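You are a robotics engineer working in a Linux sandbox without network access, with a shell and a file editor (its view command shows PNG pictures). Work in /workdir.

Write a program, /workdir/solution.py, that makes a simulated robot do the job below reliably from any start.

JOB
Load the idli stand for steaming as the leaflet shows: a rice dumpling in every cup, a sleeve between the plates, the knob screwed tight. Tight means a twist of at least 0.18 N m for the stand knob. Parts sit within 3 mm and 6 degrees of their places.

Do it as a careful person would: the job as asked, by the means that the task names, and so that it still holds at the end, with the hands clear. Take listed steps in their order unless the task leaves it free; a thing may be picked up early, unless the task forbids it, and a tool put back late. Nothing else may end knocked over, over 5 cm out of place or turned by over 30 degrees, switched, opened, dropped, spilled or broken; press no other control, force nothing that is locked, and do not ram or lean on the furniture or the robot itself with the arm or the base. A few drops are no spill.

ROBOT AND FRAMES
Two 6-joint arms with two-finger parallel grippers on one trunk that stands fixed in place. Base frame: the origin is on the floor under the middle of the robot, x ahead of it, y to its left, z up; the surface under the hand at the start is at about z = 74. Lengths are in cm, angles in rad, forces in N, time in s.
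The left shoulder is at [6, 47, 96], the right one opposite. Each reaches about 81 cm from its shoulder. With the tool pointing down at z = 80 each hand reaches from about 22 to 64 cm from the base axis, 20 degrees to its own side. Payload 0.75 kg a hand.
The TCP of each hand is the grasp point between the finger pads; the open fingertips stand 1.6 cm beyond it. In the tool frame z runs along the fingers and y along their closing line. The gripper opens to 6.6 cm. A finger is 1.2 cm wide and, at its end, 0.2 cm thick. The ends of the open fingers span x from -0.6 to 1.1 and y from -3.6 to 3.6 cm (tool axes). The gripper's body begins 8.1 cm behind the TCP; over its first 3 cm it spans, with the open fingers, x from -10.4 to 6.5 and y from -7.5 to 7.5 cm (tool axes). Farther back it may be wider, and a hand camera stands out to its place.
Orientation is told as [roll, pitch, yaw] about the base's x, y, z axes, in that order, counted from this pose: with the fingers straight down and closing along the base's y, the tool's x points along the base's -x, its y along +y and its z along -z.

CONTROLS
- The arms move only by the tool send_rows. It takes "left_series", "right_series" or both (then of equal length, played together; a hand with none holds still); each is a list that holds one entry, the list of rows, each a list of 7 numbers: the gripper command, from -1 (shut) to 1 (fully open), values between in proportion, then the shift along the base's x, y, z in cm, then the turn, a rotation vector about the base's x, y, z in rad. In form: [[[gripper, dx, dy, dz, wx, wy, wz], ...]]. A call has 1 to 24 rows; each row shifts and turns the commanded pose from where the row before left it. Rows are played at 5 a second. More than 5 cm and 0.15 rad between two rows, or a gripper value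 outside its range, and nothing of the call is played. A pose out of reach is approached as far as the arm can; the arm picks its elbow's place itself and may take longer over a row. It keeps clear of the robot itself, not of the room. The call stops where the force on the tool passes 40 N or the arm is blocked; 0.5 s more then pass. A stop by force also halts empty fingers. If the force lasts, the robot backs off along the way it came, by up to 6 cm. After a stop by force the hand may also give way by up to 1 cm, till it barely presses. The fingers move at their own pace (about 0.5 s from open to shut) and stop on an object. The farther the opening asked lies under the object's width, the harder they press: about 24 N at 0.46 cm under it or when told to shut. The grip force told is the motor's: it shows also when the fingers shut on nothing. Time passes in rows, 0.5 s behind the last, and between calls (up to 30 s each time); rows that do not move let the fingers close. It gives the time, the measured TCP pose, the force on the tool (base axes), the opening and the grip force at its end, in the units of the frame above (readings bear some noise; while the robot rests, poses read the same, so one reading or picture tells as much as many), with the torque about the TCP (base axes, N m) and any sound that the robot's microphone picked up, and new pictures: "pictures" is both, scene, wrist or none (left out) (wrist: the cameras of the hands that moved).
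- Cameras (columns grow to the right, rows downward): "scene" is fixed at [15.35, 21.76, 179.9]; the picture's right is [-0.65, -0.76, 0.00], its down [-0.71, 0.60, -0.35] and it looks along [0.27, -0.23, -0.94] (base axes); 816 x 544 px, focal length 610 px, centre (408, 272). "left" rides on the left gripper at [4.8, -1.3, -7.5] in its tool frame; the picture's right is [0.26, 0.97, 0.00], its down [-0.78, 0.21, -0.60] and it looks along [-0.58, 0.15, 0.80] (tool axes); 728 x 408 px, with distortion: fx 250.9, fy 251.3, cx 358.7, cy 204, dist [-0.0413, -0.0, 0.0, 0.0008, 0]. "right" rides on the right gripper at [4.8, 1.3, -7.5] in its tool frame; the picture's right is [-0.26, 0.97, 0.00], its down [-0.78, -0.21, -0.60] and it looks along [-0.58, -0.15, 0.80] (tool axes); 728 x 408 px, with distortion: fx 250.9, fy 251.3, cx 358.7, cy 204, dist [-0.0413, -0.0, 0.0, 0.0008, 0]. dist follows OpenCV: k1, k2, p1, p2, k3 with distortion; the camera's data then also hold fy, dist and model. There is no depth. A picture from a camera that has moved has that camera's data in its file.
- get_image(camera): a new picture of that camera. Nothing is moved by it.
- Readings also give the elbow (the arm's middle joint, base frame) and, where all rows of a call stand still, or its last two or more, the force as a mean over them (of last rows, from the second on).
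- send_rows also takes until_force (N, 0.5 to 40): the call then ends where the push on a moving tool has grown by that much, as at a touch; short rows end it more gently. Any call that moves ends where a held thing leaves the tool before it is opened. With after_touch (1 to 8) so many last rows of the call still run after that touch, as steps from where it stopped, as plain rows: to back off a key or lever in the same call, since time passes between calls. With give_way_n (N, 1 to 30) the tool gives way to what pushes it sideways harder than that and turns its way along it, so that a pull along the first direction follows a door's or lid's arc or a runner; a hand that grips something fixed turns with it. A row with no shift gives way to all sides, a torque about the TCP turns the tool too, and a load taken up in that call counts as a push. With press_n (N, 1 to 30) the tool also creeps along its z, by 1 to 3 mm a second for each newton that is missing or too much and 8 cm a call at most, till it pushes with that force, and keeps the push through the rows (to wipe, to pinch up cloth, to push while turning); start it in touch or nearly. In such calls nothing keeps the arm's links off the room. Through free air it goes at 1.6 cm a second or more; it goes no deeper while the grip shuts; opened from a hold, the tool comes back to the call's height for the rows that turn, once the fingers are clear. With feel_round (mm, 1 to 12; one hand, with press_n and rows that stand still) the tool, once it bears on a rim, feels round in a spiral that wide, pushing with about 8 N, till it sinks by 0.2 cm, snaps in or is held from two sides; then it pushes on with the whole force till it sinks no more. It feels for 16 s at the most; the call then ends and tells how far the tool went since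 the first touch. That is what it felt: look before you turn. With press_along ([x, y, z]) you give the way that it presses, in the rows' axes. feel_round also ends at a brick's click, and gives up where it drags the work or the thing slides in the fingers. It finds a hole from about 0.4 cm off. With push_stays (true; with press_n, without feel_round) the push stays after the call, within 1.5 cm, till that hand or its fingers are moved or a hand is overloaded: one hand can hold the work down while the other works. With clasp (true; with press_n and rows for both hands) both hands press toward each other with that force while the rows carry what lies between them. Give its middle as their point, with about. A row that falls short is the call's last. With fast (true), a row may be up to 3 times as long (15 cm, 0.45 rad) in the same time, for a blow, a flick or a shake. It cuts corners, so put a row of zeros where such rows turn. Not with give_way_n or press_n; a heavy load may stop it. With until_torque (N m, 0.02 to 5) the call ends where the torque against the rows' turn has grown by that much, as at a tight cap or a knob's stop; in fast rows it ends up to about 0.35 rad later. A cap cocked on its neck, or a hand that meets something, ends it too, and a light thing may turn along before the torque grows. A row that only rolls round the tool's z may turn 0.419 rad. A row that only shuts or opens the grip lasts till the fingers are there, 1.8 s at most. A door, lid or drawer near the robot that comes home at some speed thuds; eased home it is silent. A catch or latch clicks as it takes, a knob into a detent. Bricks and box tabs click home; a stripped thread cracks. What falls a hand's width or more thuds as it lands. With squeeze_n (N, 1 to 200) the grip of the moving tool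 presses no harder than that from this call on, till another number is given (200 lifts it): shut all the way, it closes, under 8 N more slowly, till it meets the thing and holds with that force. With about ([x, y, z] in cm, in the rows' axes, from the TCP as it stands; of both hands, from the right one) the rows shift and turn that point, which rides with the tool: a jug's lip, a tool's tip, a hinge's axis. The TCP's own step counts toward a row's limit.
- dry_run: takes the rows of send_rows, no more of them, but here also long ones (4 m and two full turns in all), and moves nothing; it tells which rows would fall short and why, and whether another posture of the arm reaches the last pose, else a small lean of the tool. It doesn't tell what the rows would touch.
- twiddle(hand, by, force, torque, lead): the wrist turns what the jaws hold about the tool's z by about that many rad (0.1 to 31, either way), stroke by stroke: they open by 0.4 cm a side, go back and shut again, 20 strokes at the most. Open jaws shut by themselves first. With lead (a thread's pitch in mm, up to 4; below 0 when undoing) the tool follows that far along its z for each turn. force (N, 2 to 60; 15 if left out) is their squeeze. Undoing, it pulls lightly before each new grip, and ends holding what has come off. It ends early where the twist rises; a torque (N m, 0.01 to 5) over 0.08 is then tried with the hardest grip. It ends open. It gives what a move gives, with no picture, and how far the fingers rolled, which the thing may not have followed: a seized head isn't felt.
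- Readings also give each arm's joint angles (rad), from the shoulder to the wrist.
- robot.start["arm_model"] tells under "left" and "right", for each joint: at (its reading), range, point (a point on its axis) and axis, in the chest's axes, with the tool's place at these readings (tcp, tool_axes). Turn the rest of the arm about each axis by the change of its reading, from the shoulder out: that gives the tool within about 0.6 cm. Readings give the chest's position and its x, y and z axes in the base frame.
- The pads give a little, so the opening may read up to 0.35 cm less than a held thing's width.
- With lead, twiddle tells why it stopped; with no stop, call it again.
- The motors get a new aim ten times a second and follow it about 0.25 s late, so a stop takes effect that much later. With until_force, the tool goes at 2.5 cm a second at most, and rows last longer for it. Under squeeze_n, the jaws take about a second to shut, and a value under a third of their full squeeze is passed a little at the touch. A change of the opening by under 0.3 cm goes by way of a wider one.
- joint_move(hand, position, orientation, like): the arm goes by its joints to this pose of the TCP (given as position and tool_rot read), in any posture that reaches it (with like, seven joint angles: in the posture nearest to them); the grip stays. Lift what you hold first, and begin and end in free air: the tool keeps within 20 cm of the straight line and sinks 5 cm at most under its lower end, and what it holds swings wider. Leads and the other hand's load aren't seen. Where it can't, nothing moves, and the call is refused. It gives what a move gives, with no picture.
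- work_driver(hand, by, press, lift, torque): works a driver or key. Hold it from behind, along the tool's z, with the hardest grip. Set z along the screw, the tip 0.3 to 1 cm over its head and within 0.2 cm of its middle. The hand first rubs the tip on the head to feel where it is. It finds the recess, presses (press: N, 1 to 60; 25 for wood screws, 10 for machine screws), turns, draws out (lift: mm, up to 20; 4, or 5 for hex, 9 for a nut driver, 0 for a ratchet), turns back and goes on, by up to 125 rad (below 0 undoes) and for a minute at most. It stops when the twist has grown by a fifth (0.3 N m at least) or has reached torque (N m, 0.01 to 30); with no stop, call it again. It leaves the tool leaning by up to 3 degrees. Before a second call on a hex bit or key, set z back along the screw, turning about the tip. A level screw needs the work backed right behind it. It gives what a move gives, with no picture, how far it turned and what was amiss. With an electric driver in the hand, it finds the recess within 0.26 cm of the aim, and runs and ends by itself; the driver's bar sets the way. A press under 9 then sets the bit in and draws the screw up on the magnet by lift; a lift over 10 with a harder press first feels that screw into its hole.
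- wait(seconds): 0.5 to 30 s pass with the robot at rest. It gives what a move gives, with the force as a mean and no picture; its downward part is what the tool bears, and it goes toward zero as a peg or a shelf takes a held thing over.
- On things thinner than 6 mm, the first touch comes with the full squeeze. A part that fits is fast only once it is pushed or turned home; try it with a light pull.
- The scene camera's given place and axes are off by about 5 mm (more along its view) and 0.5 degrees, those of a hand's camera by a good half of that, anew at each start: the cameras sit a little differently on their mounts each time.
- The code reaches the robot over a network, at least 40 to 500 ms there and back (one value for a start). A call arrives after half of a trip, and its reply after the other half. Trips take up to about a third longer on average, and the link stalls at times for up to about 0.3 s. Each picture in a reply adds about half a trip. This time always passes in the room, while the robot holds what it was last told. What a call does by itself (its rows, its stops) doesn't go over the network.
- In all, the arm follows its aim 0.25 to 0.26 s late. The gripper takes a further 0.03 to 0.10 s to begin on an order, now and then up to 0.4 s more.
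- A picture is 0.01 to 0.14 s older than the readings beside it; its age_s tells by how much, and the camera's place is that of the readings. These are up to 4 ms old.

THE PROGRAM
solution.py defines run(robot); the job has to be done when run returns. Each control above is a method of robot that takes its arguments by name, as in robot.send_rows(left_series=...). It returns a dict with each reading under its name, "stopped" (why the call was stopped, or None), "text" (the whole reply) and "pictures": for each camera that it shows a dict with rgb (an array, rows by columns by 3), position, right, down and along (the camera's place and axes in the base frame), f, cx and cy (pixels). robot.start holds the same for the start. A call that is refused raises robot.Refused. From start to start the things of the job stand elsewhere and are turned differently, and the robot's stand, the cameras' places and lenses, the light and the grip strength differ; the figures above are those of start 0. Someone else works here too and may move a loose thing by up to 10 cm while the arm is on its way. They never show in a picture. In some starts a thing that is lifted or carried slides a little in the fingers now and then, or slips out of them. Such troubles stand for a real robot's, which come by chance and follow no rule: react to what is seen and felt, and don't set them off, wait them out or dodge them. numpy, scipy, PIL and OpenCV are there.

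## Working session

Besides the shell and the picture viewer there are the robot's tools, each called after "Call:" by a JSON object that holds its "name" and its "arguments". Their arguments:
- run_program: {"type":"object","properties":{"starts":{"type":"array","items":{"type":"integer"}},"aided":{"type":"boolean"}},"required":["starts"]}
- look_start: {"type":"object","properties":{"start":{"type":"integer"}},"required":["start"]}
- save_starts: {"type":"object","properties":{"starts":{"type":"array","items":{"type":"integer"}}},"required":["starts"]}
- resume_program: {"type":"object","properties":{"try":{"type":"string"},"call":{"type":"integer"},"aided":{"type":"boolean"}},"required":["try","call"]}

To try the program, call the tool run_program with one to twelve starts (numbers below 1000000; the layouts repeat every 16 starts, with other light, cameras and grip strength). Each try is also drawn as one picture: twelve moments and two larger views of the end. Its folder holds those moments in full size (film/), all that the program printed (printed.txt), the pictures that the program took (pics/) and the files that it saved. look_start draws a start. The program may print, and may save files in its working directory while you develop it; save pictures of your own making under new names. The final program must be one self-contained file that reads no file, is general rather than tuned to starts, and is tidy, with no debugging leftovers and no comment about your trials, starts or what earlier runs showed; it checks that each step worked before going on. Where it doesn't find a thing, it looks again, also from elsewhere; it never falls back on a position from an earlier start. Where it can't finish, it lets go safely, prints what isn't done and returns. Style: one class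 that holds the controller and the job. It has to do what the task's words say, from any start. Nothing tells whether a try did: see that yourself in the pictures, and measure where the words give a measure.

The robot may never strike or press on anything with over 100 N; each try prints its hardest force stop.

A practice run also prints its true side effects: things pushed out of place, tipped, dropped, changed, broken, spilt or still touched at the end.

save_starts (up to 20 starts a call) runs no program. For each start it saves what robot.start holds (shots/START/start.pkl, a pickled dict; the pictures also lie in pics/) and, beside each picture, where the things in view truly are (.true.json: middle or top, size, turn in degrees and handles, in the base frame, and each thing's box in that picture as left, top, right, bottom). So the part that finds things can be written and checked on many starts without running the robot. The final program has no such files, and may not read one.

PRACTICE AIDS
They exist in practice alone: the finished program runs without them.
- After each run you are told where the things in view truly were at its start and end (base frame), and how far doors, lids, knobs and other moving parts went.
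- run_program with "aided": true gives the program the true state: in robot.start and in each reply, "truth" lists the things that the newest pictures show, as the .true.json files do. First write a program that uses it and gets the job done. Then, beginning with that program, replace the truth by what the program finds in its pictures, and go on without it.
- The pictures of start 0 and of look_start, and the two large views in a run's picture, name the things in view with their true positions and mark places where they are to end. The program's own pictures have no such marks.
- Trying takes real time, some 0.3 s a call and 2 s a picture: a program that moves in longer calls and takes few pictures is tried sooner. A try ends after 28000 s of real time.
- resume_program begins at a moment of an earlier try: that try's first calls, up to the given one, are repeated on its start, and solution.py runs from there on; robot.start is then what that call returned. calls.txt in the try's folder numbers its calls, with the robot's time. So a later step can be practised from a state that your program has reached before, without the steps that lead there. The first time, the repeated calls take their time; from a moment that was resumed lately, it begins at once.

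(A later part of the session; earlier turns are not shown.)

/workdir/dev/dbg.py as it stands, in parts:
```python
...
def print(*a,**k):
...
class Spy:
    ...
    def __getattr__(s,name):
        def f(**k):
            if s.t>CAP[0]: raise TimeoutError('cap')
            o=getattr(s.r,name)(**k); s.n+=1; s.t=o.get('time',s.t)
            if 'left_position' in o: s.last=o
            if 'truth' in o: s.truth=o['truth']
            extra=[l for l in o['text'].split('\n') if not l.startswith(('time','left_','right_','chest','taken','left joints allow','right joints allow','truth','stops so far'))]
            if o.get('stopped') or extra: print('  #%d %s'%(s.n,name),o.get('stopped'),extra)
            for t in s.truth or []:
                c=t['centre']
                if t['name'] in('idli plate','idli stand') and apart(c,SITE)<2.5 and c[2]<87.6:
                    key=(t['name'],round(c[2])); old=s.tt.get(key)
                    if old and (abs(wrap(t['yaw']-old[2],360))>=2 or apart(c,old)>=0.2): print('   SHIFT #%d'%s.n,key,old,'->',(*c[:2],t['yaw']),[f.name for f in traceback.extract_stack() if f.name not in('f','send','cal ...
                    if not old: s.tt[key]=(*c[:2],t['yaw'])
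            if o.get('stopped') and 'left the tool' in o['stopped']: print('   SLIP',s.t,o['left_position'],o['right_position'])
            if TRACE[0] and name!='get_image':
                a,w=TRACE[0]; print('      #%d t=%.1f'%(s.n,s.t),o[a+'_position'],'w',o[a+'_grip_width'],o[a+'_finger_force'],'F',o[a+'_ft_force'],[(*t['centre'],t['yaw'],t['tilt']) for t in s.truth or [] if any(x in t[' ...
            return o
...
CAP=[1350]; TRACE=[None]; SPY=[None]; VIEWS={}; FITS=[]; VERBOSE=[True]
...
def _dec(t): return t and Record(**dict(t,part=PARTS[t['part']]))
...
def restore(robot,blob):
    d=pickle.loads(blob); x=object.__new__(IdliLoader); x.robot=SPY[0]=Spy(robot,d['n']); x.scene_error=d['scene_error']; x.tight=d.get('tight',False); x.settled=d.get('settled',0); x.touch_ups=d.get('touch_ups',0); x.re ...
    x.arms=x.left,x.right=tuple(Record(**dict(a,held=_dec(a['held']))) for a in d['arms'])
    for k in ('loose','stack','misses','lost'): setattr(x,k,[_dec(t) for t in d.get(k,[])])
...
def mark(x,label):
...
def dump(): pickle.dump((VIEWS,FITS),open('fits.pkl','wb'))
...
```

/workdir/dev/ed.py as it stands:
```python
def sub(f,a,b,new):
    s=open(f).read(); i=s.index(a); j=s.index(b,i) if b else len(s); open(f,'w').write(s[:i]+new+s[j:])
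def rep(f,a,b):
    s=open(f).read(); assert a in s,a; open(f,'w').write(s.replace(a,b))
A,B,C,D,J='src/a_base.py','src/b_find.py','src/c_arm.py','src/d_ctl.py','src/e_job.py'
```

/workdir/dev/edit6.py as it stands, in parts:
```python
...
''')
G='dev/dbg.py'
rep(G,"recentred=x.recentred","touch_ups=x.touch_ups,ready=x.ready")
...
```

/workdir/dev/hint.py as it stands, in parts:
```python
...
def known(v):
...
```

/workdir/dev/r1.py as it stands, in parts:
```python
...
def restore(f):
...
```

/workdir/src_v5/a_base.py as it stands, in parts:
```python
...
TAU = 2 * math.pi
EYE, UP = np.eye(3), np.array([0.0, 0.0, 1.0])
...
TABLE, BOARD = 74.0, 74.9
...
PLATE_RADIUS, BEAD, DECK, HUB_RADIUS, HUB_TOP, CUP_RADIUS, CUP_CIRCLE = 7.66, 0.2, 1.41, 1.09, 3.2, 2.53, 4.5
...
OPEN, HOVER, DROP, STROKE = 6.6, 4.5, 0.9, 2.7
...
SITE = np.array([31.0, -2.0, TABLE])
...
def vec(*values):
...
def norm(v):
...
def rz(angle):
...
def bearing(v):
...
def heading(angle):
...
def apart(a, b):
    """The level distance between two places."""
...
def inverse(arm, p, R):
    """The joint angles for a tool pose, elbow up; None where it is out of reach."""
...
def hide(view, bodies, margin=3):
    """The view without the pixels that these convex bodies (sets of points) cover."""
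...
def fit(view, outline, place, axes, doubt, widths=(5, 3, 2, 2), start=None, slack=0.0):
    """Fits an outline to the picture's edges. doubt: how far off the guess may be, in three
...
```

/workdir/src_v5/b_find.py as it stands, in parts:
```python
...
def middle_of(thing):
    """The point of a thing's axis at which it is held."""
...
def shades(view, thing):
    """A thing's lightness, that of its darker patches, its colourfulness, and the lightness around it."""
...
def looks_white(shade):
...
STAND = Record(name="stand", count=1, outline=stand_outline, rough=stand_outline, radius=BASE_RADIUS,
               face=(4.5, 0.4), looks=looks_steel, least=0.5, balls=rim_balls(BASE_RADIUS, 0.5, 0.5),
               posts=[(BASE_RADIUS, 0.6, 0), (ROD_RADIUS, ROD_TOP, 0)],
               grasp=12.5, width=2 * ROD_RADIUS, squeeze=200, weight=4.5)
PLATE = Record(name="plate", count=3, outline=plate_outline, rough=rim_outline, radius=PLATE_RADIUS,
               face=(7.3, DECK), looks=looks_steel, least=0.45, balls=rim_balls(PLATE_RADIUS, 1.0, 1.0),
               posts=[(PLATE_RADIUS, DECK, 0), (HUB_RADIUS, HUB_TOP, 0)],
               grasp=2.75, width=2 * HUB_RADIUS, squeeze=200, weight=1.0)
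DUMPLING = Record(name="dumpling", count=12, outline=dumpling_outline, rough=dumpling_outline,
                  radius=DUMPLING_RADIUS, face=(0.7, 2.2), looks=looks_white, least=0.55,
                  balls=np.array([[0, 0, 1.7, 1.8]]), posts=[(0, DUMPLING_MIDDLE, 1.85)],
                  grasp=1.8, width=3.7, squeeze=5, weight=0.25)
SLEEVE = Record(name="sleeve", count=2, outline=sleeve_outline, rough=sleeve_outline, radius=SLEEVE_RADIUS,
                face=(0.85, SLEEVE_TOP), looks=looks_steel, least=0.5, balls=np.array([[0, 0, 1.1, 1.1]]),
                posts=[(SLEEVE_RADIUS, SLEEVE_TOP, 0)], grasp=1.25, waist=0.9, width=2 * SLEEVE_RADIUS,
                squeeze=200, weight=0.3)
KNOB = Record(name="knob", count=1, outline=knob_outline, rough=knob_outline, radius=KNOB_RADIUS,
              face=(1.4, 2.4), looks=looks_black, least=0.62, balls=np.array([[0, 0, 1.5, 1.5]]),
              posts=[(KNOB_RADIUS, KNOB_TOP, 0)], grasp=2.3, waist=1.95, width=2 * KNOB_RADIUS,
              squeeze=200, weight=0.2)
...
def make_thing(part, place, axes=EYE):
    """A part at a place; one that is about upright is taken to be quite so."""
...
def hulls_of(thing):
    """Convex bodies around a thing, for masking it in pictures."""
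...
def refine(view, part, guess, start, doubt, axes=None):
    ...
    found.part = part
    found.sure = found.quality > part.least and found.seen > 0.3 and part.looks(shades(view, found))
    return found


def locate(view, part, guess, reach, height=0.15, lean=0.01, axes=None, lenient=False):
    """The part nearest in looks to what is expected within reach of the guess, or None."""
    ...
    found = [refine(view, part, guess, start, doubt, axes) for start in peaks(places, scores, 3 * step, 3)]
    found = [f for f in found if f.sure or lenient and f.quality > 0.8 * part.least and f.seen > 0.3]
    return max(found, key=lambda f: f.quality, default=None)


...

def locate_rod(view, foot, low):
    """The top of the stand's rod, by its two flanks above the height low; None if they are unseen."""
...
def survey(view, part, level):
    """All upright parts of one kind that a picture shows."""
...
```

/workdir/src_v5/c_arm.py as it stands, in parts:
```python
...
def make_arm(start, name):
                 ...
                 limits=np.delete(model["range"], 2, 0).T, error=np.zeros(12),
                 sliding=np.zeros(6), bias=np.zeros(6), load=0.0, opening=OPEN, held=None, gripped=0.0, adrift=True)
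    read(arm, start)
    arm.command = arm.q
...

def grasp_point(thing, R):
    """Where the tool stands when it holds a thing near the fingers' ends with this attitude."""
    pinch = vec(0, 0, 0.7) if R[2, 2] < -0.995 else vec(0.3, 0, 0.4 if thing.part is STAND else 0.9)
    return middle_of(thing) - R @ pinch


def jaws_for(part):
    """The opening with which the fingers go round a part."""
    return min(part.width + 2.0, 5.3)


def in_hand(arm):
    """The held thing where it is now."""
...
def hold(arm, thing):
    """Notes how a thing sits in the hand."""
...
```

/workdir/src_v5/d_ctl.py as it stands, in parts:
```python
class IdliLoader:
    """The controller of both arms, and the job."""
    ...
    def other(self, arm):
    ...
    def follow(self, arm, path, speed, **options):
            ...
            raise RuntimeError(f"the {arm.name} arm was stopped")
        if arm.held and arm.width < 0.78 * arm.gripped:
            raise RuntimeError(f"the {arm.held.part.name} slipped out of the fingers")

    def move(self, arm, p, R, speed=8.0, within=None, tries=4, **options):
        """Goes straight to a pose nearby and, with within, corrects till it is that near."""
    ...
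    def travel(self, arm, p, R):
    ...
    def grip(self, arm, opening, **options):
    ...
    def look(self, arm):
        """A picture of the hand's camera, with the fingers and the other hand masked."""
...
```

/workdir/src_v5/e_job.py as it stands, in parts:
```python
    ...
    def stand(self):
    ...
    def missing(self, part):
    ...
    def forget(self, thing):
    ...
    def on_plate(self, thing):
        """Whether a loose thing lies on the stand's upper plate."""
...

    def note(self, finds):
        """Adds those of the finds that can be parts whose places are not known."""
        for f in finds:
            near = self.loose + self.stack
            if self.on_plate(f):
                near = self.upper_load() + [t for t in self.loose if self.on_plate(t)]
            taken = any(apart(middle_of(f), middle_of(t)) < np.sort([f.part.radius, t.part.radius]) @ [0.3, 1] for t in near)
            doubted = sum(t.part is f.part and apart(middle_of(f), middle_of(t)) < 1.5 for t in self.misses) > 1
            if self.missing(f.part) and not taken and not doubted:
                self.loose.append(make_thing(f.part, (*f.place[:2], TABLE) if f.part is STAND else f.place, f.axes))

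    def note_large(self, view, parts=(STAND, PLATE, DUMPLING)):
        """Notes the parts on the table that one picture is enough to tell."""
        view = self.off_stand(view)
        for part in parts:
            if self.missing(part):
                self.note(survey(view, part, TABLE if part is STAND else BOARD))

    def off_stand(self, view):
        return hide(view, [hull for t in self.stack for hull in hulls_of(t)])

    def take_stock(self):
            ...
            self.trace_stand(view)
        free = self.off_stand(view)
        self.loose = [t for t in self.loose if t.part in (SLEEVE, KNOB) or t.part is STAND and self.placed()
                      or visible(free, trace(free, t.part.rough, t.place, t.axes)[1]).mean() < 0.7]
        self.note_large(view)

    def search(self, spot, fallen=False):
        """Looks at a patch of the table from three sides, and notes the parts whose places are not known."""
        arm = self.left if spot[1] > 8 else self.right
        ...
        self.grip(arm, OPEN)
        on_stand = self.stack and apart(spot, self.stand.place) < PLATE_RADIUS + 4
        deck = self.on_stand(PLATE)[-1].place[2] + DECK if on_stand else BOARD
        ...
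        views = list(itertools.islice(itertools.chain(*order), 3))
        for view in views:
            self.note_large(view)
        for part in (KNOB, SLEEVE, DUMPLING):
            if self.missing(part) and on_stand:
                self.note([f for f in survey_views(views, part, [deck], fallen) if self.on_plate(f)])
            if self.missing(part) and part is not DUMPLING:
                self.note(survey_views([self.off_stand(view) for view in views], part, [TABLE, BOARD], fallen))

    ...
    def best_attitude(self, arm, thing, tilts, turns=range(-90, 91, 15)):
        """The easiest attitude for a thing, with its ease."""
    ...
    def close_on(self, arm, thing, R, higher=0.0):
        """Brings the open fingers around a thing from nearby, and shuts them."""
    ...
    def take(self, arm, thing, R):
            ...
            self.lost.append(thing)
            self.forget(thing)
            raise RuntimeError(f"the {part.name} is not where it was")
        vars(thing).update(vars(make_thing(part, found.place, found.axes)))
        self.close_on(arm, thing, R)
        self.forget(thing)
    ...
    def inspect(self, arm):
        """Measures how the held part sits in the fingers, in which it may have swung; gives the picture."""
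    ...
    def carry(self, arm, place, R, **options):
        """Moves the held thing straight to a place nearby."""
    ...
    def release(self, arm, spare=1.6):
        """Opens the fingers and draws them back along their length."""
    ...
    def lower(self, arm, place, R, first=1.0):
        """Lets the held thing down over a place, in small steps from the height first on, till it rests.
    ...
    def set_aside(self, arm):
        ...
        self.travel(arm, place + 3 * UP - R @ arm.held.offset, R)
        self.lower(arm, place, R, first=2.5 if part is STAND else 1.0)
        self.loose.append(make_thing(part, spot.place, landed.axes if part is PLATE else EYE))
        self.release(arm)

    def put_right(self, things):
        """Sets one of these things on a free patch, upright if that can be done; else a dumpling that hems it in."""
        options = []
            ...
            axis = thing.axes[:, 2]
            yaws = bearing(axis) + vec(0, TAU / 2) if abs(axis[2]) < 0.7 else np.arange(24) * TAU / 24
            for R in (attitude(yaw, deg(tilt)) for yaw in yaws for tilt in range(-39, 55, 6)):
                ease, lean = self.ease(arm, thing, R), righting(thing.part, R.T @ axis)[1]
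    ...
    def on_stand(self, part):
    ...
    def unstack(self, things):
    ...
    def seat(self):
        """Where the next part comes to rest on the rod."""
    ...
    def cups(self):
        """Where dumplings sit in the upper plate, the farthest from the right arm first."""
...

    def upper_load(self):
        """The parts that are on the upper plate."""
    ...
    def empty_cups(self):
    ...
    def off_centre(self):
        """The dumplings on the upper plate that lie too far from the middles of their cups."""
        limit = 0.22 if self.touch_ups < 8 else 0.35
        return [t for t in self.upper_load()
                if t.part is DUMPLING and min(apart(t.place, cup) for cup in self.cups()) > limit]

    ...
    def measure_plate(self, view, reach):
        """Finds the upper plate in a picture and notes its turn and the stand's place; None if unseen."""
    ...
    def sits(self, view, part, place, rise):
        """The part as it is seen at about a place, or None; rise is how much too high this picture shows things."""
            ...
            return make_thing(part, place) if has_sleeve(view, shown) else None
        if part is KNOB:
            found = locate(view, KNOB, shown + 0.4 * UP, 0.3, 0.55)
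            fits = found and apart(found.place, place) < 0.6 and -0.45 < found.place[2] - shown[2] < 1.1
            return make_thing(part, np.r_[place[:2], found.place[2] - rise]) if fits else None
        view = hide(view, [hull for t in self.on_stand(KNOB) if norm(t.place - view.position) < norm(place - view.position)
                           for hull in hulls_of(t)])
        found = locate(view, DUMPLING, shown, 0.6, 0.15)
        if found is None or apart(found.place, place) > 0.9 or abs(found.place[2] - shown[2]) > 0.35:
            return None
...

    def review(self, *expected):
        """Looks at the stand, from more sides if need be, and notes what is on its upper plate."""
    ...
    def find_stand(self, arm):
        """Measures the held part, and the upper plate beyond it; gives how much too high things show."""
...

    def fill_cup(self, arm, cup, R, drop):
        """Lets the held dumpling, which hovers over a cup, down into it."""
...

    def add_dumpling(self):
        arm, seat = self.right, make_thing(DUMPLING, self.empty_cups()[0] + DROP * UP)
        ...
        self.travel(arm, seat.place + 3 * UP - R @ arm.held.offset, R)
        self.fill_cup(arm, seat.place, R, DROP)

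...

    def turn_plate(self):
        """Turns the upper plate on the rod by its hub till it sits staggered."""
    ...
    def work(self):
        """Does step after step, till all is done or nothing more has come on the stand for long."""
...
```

```bash
cd /workdir; cat > /tmp/ed1.py <<'E'
import sys; sys.path.insert(0,'dev')
from ed import *
rep(B,'''face=(0.7, 2.2), looks=looks_white, least=0.55,''','''face=(0.7, 2.2), looks=looks_white, least=0.66,''')
rep(B,'''    found.sure = found.quality > part.least and found.seen > 0.3 and part.looks(shades(view, found))
''','''    found.shown = found.seen > (0.18 if part is PLATE else 0.3)
    found.sure = found.quality > part.least and found.shown and part.looks(shades(view, found))
''')
rep(B,"f.quality > 0.8 * part.least and f.seen > 0.3]","f.quality > 0.8 * part.least and f.shown]")
rep(B,'''def locate_rod(''','''def dumpling_in(view, cup):
    """The dumpling in a cup, or None. Beside steel that mirrors the light it need not look white."""
    found = locate(view, DUMPLING, cup, 0.6, 0.15, lenient=True)
    if found is None or apart(found.place, cup) > 0.9 or abs(found.place[2] - cup[2]) > 0.35:
        return None
    shade = shades(view, found)
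    if not (looks_white(shade) or found.quality > 0.64 and shade.light > 55):
        return None
    return fit(view, dumpling_outline, cup, EYE, [0.5, 0.5, 0.02, 0, 0, 0], start=np.r_[found.place[:2], cup[2]])


def knob_height(view, seat):
    """How far the knob on the rod is above its seat, by where its line of sight meets the rod; None if unseen."""
    found = locate(view, KNOB, seat + 0.2 * UP, 0.5, 0.8)
    if found is None or apart(found.place, seat) > 1.0:
        return None
    sight_line = middle_of(found) - view.position
    middle = view.position + sight_line * apart(seat, view.position) / apart(found.place, view.position)
    return middle[2] - KNOB.grasp - seat[2]


def locate_rod(''')
sub(J,"        if part is KNOB:\n            found = locate(view, KNOB, shown","    def review(",'''        if part is KNOB:
            height = knob_height(view, shown)
            return make_thing(part, place + max(height, 0) * UP) if height is not None and -0.7 < height < 1.2 else None
        nearer = [t for t in self.on_stand(KNOB) if norm(t.place - view.position) < norm(place - view.position)]
        found = dumpling_in(hide(view, [hull for t in nearer for hull in hulls_of(t)]), shown)
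        return found and make_thing(part, found.place - rise * UP if found.seen * found.quality > 0.6 else place)

''')
sub(J,"    def note(self, finds):","    def off_stand(",'''    def note(self, finds):
        """Adds those of the finds that can be parts whose places are not known."""
        for f in finds:
            near = self.loose + self.stack
            if self.on_plate(f):
                hub = make_thing(SLEEVE, self.stand.place)
                near = self.upper_load() + [t for t in self.loose if self.on_plate(t)] + [hub]
            taken = any(apart(middle_of(f), middle_of(t)) < np.sort([f.part.radius, t.part.radius]) @ [0.3, 1]
                        for t in near)
            doubted = sum(t.part is f.part and apart(middle_of(f), middle_of(t)) < 1.5 for t in self.misses) > 1
            if self.missing(f.part) and not taken and not doubted:
                self.loose.append(make_thing(f.part, (*f.place[:2], TABLE) if f.part is STAND else f.place, f.axes))

    def note_large(self, view, parts=(STAND, PLATE, DUMPLING)):
        """Notes the parts on the table that one picture is enough to tell."""
        view = self.off_stand(view)
        for part in parts:
            if self.missing(part):
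                self.note(survey(view, part, TABLE if part is STAND else BOARD))

''')
rep(J,'''        free = self.off_stand(view)
        self.loose = [t for t in self.loose if''','''        free, before = self.off_stand(view), self.loose
        self.loose = [t for t in before if''')
rep(J,'''        self.note_large(view)

    def search(''','''        self.note_large(view)
        self.lost += [t for t in before if all(apart(t.place, other.place) > 2 for other in self.loose)]

    def search(''')
rep(J,"on_stand = self.stack and apart(spot, self.stand.place) < PLATE_RADIUS + 4","on_stand = fallen and self.stack and apart(spot, self.stand.place) < PLATE_RADIUS + 4")
rep(J,'''        for view in views:
            self.note_large(view)
''','''        for view in views:
            self.note_large(view, (STAND, PLATE))
''')
rep(J,"            if self.missing(part) and part is not DUMPLING:\n","            if self.missing(part):\n")
sub(J,"    def fill_cup(","    def add_dumpling(","")
sub(J,"        self.fill_cup(arm, seat.place, R, DROP)","    def turn_plate(",'''        self.fill_cup(arm, seat.place, R)

    def fill_cup(self, arm, cup, R):
        """Lets the held dumpling, which hovers over a cup, down into it."""
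        rise = self.find_stand(arm)
        cup = self.cup_at(cup)
        self.carry(arm, cup + (rise + DROP) * UP, R, speed=5.0, within=0.1, relax=True)
        self.release(arm, 0.9)
        self.stack.append(make_thing(DUMPLING, cup))
        if not self.empty_cups() or not self.sits(self.look(arm), DUMPLING, cup, rise):
            self.review()

    def centre_dumpling(self):
        """Slides a dumpling that lies off the middle of its cup to the middle."""
        arm, dumpling = self.right, self.off_centre()[0]
        shift = self.cup_at(dumpling.place) - dumpling.place
        self.touch_ups += 1
        self.unstack([dumpling])
        raised = make_thing(DUMPLING, dumpling.place + 0.5 * UP)
        ease, R = self.best_attitude(arm, raised, (12, 20, 28), range(-120, 121, 10))
        self.stack.append(dumpling)
        self.grip(arm, DUMPLING.width + 1.1)
        self.travel(arm, grasp_point(dumpling, R) - HOVER * R[:, 2], R)
        found = locate(self.look(arm), DUMPLING, dumpling.place, 0.6, 0.4, lenient=True)
        if found is None:
            raise RuntimeError("the dumpling is not where it was")
        self.close_on(arm, found, R, higher=0.45)
        across = (found.place - arm.p) @ arm.R[:, 1] * arm.R[:, 1]
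        self.move(arm, arm.p + across + shift + 0.1 * UP, R, speed=2.0, within=0.07, relax=True)
        self.release(arm, 0.9)
        self.review()

''')
rep(J,"        ease, R = self.best_attitude(arm, raised, (12, 20, 28), range(-120, 121, 10))","        R = self.best_attitude(arm, raised, (12, 20, 28), range(-120, 121, 10))[1]")
rep(J,'''    def upper_load(self):''','''    def cup_at(self, place):
        return min(self.cups(), key=lambda cup: apart(cup, place))

    def upper_load(self):''')
rep(J,'''        return [t for t in self.upper_load()
                if t.part is DUMPLING and min(apart(t.place, cup) for cup in self.cups()) > limit]''','''        return [t for t in self.upper_load() if t.part is DUMPLING and apart(t.place, self.cup_at(t.place)) > limit]''')
rep(J,'''        self.lower(arm, place, R, first=2.5 if part is STAND else 1.0)
        self.loose.append(make_thing(part, spot.place, landed.axes if part is PLATE else EYE))
        self.release(arm)
''','''        try:
            self.lower(arm, place, R, first=2.5 if part is STAND else 1.0)
        finally:
            self.loose.append(make_thing(part, spot.place, landed.axes if part is PLATE else EYE))
            self.release(arm)
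''')
rep(J,'''            yaws = bearing(axis) + vec(0, TAU / 2) if abs(axis[2]) < 0.7 else np.arange(24) * TAU / 24
            for R in (attitude(yaw, deg(tilt)) for yaw in yaws for tilt in range(-39, 55, 6)):''','''            yaws = bearing(thing.place - arm.shoulder) + np.arange(24) * TAU / 24
            if abs(axis[2]) < 0.7:
                yaws = bearing(axis) + vec(0, TAU / 2)
            for R in (attitude(yaw, deg(tilt)) for yaw in yaws for tilt in [*range(-39, 55, 6), 55, 56, 57]):''')
sub(C,"def grasp_point(","def jaws_for(",'''def grasp_point(thing, R):
    """Where the tool stands when it holds a thing with this attitude: near the fingers' ends,
    and at their very ends where the hand lies flat to reach far."""
    pinch = vec(0.3, 0, 0.4 if thing.part is STAND else 0.9)
    if R[2, 2] < -0.995:
        pinch = vec(0, 0, 0.7)
    elif R[2, 2] > -math.cos(deg(54.5)):
        pinch = vec(0.1, 0, 1.5)
    return middle_of(thing) - R @ pinch


''')
rep(J,'''        if arm.held and arm.width < 0.78 * arm.gripped:
            self.lost.append(in_hand(arm))''','''        arm.snags = (arm.snags + 1) * bool(arm.held)
        if arm.held and (arm.width < 0.78 * arm.gripped or arm.snags > 3):
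            self.lost.append(in_hand(arm))''')
rep(J,'''        self.forget(thing)
        hold(arm, thing)
        arm.held.offset[1] = 0
''','''        self.forget(thing)
        hold(arm, thing)
        arm.held.offset[1], arm.snags = 0, 0
''')
rep(J,"        arm.snags = (arm.snags + 1) * bool(arm.held)\n","        arm.snags += 1\n")
rep(C,"held=None, gripped=0.0, adrift=True)","held=None, gripped=0.0,\n                 snags=0, adrift=True)")
E
python3 /tmp/ed1.py; python3 dev/lint.py | grep -v "unused local"; python3 dev/r1.py | head -13 | grep right; python3 - <<'E'
import sys; sys.path.insert(0,'/workdir/dev')
from r1 import *
x=restore('runs/026_start37/state_434.pkl'); s=[t for t in x.loose if t.part is SLEEVE][0]; arm=x.right
for tilt in (55,56,57):
    R=attitude(bearing(s.place-arm.shoulder),deg(tilt)); p=grasp_point(s,R); print(tilt,np.round(inverse(arm,p,R)-arm.error[:6],3).tolist(),x.ease(arm,s,R))
E
```

```text
unused globals {'run'}
unused methods {'work', '__init__'} unknown attrs set()
long lines 5 lines 1770
right 48 [0.64 1.35 0.43 0.07 0.52 0.  ] -9.0 1.3562916573887378
right 51 [0.64 1.3  0.57 0.07 0.38 0.  ] -9.0 1.364005913483922
right 54 [0.64 1.27 0.66 0.07 0.26 0.  ] -9.0 1.373135416049351
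right 57 [0.64 1.21 0.8  0.07 0.12 0.  ] -9.0 1.450532893422445
right 60 [0.64 1.21 0.85 0.07 0.03 0.  ] -9.0 0.8904092378359081
55 [0.642, 1.219, 0.765, 0.066, 0.19, 0.001] -9.0
56 [0.642, 1.215, 0.785, 0.066, 0.157, 0.001] -9.0
57 [0.642, 1.212, 0.803, 0.066, 0.124, 0.001] -9.0
```

```bash
cd /workdir; python3 - <<'E'
import sys; sys.path.insert(0,'/workdir/dev')
from r1 import *
x=restore('runs/026_start37/state_434.pkl'); s=[t for t in x.loose if t.part is SLEEVE][0]; arm=x.right
for dy in (0,7.5,10,12,15,-10,-15):
  o=[]
  for tilt in (55,57,58,59,61):
    R=attitude(bearing(s.place-arm.shoulder)+deg(dy),deg(tilt)); p=grasp_point(s,R); o.append((tilt,np.round((inverse(arm,p,R)-arm.error[:6])[[1,4]],3).tolist(),round(x.ease(arm,s,R),2)))
  print(dy,o)
E
```

```text
0 [(55, [1.219, 0.19], -9.0), (57, [1.212, 0.124], -9.0), (58, [1.209, 0.092], -9.0), (59, [1.207, 0.061], -9.0), (61, [1.206, -0.0], -9.0)]
7.5 [(55, [1.23, 0.25], -9.0), (57, [1.222, 0.201], -9.0), (58, [1.22, 0.181], np.float64(1.87)), (59, [1.218, 0.165], -9.0), (61, [1.216, 0.148], -9.0)]
10 [(55, [1.239, 0.289], -9.0), (57, [1.231, 0.245], -9.0), (58, [1.228, 0.228], -9.0), (59, [1.226, 0.214], -9.0), (61, [1.224, 0.2], -9.0)]
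12 [(55, [1.249, 0.324], -9.0), (57, [1.24, 0.284], -9.0), (58, [1.237, 0.268], -9.0), (59, [1.235, 0.256], -9.0), (61, [1.232, 0.242], -9.0)]
15 [(55, [1.267, 0.382], -9.0), (57, [1.257, 0.345], -9.0), (58, [1.253, 0.331], -9.0), (59, [1.251, 0.319], -9.0), (61, [1.248, 0.306], -9.0)]
-10 [(55, [1.239, 0.289], -9.0), (57, [1.231, 0.245], -9.0), (58, [1.228, 0.228], -9.0), (59, [1.226, 0.214], -9.0), (61, [1.224, 0.2], -9.0)]
-15 [(55, [1.267, 0.382], -9.0), (57, [1.257, 0.345], -9.0), (58, [1.253, 0.331], -9.0), (59, [1.251, 0.319], -9.0), (61, [1.248, 0.306], -9.0)]
```

```bash
cd /workdir; cat > /tmp/ed2.py <<'E'
import sys; sys.path.insert(0,'dev')
from ed import *
rep(C,"pinch = vec(0.1, 0, 1.5)","pinch = vec(0.1, 0, 1.75)")
rep(J,"np.arange(24) * TAU / 24\n            if abs","(np.arange(24) + 0.5) * TAU / 24\n            if abs")
rep(J,"[*range(-39, 55, 6), 55, 56, 57]","[*range(-39, 55, 6), 54, 56, 58]")
rep('dev/dbg.py',"            if o.get('stopped') and 'left the tool'","""            P=[t for t in s.truth or [] if t['name']=='idli plate' and apart(t['centre'],SITE)<4 and 87<t['centre'][2]<87.8]
            for t in P and s.truth or []:
                if 'dumpl' in t['name'] and abs(t['centre'][2]-87.7)<.25 and apart(t['centre'],P[0]['centre'])<5.3:
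                    rel=rz(-deg(P[0]['yaw']-45))@(vec(*t['centre'])-P[0]['centre']); k=round(bearing(rel)/(TAU/4))%4; e=(rel-4.5*heading(k*TAU/4))[:2]; old=s.tt.get(('d',k))
                    if old is None or norm(e-old)>.15:
                        s.tt['d',k]=e
                        if old is not None: print('   DMOVE #%d'%s.n,k,old,'->',e,[f.name for f in traceback.extract_stack() if f.name not in('f','send','call','play','follow','move','run')][-3:])
            if o.get('stopped') and 'left the tool'""")
rep('dev/dbg.py',"    x.arms=x.left,x.right=tuple(Record(**dict(a,held=_dec(a['held']))) for a in d['arms'])","    x.arms=x.left,x.right=tuple(Record(**{'snags':0,**a,'held':_dec(a['held'])}) for a in d['arms'])")
E
python3 /tmp/ed2.py
cat > dev/e14.py <<'E'
PL=[]; VAR=[0]
def near(x,name,at,r):
    c=[t for t in x.robot.truth or [] if name in t['name'] and norm(vec(*t['centre'])-at)<r]
    return c and (*c[0]['centre'],c[0]['yaw'],c[0]['tilt']) or None
def fill_cup(self,arm,cup,R):
    rise=self.find_stand(arm); cup=self.cup_at(cup); rec=dict(var=VAR[0]%3,n=self.robot.n,R=R,cup=cup.copy(),rise=rise); PL.append(rec)
    mid=self.on_stand(PLATE)[-1].place+1.6*UP; T=lambda:(near(self,'dumpl',cup+2*UP,2.6),near(self,'idli plate',mid,2))
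    self.carry(arm,cup+(rise+DROP)*UP,R,speed=5.0,within=0.1,relax=True)
    rec['est1']=in_hand(arm).place-cup-rise*UP
    keep=pickle.dumps([(t.place,t.axes) for t in self.stack+[self.stand]])
    v=self.inspect(arm); rec['before']=T(); rec['n2']=v.n; rec['tool']=(arm.p.copy(),arm.R.copy()); rec['cam']=v.position
    f=self.measure_plate(v,0.6)
    if f: rec['est2']=in_hand(arm).place-self.cup_at(cup)-(f.place[2]-self.on_stand(PLATE)[-1].place[2])*UP; rec['q2']=(f.quality,f.seen)
    for t,(p,a) in zip(self.stack+[self.stand],pickle.loads(keep)): t.place,t.axes=p,a
    arm.held,arm.load=None,0.0
    self.grip(arm,arm.width+0.9); rec['open']=T()
    self.move(arm,arm.p-HOVER*arm.R[:,2],arm.R,speed=6.0); rec['after']=T()
    self.stack.append(make_thing(DUMPLING,cup))
    s=self.sits(self.look(arm),DUMPLING,cup,rise); rec['after2']=T(); rec['est3']=s and s.place-cup
    if not self.empty_cups() or not s: self.review()
IdliLoader.fill_cup=fill_cup
_ad=IdliLoader.add_dumpling
def add_dumpling(self):
    global DROP
    VAR[0]+=1; DUMPLING.grasp,DROP=[(1.8,.9),(1.8,.5),(2.1,.25)][VAR[0]%3]
    try: _ad(self)
    finally: DUMPLING.grasp,DROP=1.8,.9
IdliLoader.add_dumpling=add_dumpling
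def run(robot):
    r=SPY[0]=Spy(robot); x=IdliLoader(r); L,R=x.arms; VERBOSE[0]=1; CAP[0]=1900
    VAR[0]=int(abs(robot.start['left_position'][0]*100+robot.start['right_position'][1]*700))%6; slow=VAR[0]>=3; print('SLOW',slow)
    if slow: KNOB.squeeze=60
    try:
        x.work()
        mark(x,'end')
    except Exception as e: print('END',[f.name for f in traceback.extract_tb(e.__traceback__)],repr(e))
    dump(); pickle.dump(PL,open('pl.pkl','wb'))
E
python3 dev/mock.py "range(16)" | tail -3; grep -n "def ease" -A14 src/e_job.py | head -5; python3 - <<'E'
import sys; sys.path.insert(0,'/workdir/dev')
from r1 import *
x=restore('runs/026_start37/state_434.pkl'); s=[t for t in x.loose if t.part is SLEEVE][0]
x.take=lambda arm,t,R:print(arm.name,np.degrees([bearing(R[:,2]),math.acos(-R[2,2])])); x.set_aside=lambda a:0
t=time.time(); x.put_right([s]); print(time.time()-t)
# seats with the lower drops
x=restore('runs/026_start32/state_347.pkl')
for g,d in ((1.8,.9),(1.8,.5),(2.1,.25)):
    DUMPLING.grasp=g
    for cup in x.empty_cups():
        seat=make_thing(DUMPLING,cup+d*UP); print(g,d,[round(float(x.best_attitude(x.right,seat,[t],range(-120,121,10))[0]),2) for t in (12,20,28,36)])
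E
```

```text
13 gap 1.26 add_dumpling3 time 522 cpu 7
14 gap 1.26 add_dumpling3 time 514 cpu 5
15 gap 1.26 add_dumpling3 time 517 cpu 6
104:    def ease(self, arm, thing, R):
105-        """How well the hand sees and gets at a thing with this attitude; below 0 where it doesn't."""
106-        p = grasp_point(thing, R)
107-        path = [joints_for(arm, p + shift, R) for shift in (0, -2 * R[:, 2], -HOVER * R[:, 2], 3 * UP)]
108-        if any(q is None for q in path):Traceback (most recent call last):
  File "<stdin>", line 5, in <module>
  File "src", line 1292, in put_right
RuntimeError: the sleeve is out of the hands' reach
```

```bash
cd /workdir && ls src dev | head -100 && wc -l src/*.py && cat mk.sh && cat dev/e14.py
```

```text
dev:
E.pkl
a.png
an1.py
an10.py
an11.py
an12.py
an13.py
an2.py
an3.py
an4.py
an5.py
an6.py
an7.py
an7b.py
an8.py
an9.py
b.png
b1.png
b2.png
b3.png
base.py
cen.py
cen2.py
core.py
cup.pkl
cup.py
dbg.py
dr.py
dr2.py
dr2.txt
du.py
e1.py
e10.py
e11.py
e12.py
e13.py
e14.py
e2.py
e3.py
e4.py
e5.py
e6.py
e7.py
e8.py
e9.py
ed.py
edit1.py
edit2.py
edit3.py
edit4.py
edit5.py
edit6.py
err.pkl
hint.py
hint2.py
kc.py
kin.py
kn.py
kn2.py
kn3.py
leaf.png
lg.sh
lint.py
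lo.py
m0.png
m1.png
m2.png
m3.png
mock.py
p1.py
pl1.py
plot.py
r1.py
rod1.py
rod2.py
rod3.py
rod4.py
show.py
sl.py
sl1.py
sl2.py
st.py
t.py
t1.py
t2.py
t3.py
t4.py
t5.py
t6.py
t7.py
t8.py
u2.py
util.py
v1.py
v2.py
v3.py
views.pkl
vis.py
w.py
  367 src/a_base.py
  227 src/b_find.py
  237 src/c_arm.py
  234 src/d_ctl.py
  701 src/e_job.py
    4 src/z_run.py
 1770 total
#!/bin/bash
# usage: mk.sh experiment.py [state.pkl]
cd /workdir
cat src/[a-y]_*.py dev/dbg.py > solution.py
if [ -n "$2" ]; then python3 -c "import base64,sys;print('BLOB=base64.b64decode(%r)'%base64.b64encode(open('$2','rb').read()))" >> solution.py; fi
cat $1 >> solution.py
python3 -c "import solution"
PL=[]; VAR=[0]
def near(x,name,at,r):
    c=[t for t in x.robot.truth or [] if name in t['name'] and norm(vec(*t['centre'])-at)<r]
    return c and (*c[0]['centre'],c[0]['yaw'],c[0]['tilt']) or None
def fill_cup(self,arm,cup,R):
    rise=self.find_stand(arm); cup=self.cup_at(cup); rec=dict(var=VAR[0]%3,n=self.robot.n,R=R,cup=cup.copy(),rise=rise); PL.append(rec)
    mid=self.on_stand(PLATE)[-1].place+1.6*UP; T=lambda:(near(self,'dumpl',cup+2*UP,2.6),near(self,'idli plate',mid,2))
    self.carry(arm,cup+(rise+DROP)*UP,R,speed=5.0,within=0.1,relax=True)
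    rec['est1']=in_hand(arm).place-cup-rise*UP
    keep=pickle.dumps([(t.place,t.axes) for t in self.stack+[self.stand]])
    v=self.inspect(arm); rec['before']=T(); rec['n2']=v.n; rec['tool']=(arm.p.copy(),arm.R.copy()); rec['cam']=v.position
    f=self.measure_plate(v,0.6)
    if f: rec['est2']=in_hand(arm).place-self.cup_at(cup)-(f.place[2]-self.on_stand(PLATE)[-1].place[2])*UP; rec['q2']=(f.quality,f.seen)
    for t,(p,a) in zip(self.stack+[self.stand],pickle.loads(keep)): t.place,t.axes=p,a
    arm.held,arm.load=None,0.0
    self.grip(arm,arm.width+0.9); rec['open']=T()
    self.move(arm,arm.p-HOVER*arm.R[:,2],arm.R,speed=6.0); rec['after']=T()
    self.stack.append(make_thing(DUMPLING,cup))
    s=self.sits(self.look(arm),DUMPLING,cup,rise); rec['after2']=T(); rec['est3']=s and s.place-cup
    if not self.empty_cups() or not s: self.review()
IdliLoader.fill_cup=fill_cup
_ad=IdliLoader.add_dumpling
def add_dumpling(self):
    global DROP
    VAR[0]+=1; DUMPLING.grasp,DROP=[(1.8,.9),(1.8,.5),(2.1,.25)][VAR[0]%3]
    try: _ad(self)
    finally: DUMPLING.grasp,DROP=1.8,.9
IdliLoader.add_dumpling=add_dumpling
def run(robot):
    r=SPY[0]=Spy(robot); x=IdliLoader(r); L,R=x.arms; VERBOSE[0]=1; CAP[0]=1900
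    VAR[0]=int(abs(robot.start['left_position'][0]*100+robot.start['right_position'][1]*700))%6; slow=VAR[0]>=3; print('SLOW',slow)
    if slow: KNOB.squeeze=60
    try:
        x.work()
        mark(x,'end')
    except Exception as e: print('END',[f.name for f in traceback.extract_tb(e.__traceback__)],repr(e))
    dump(); pickle.dump(PL,open('pl.pkl','wb'))
```

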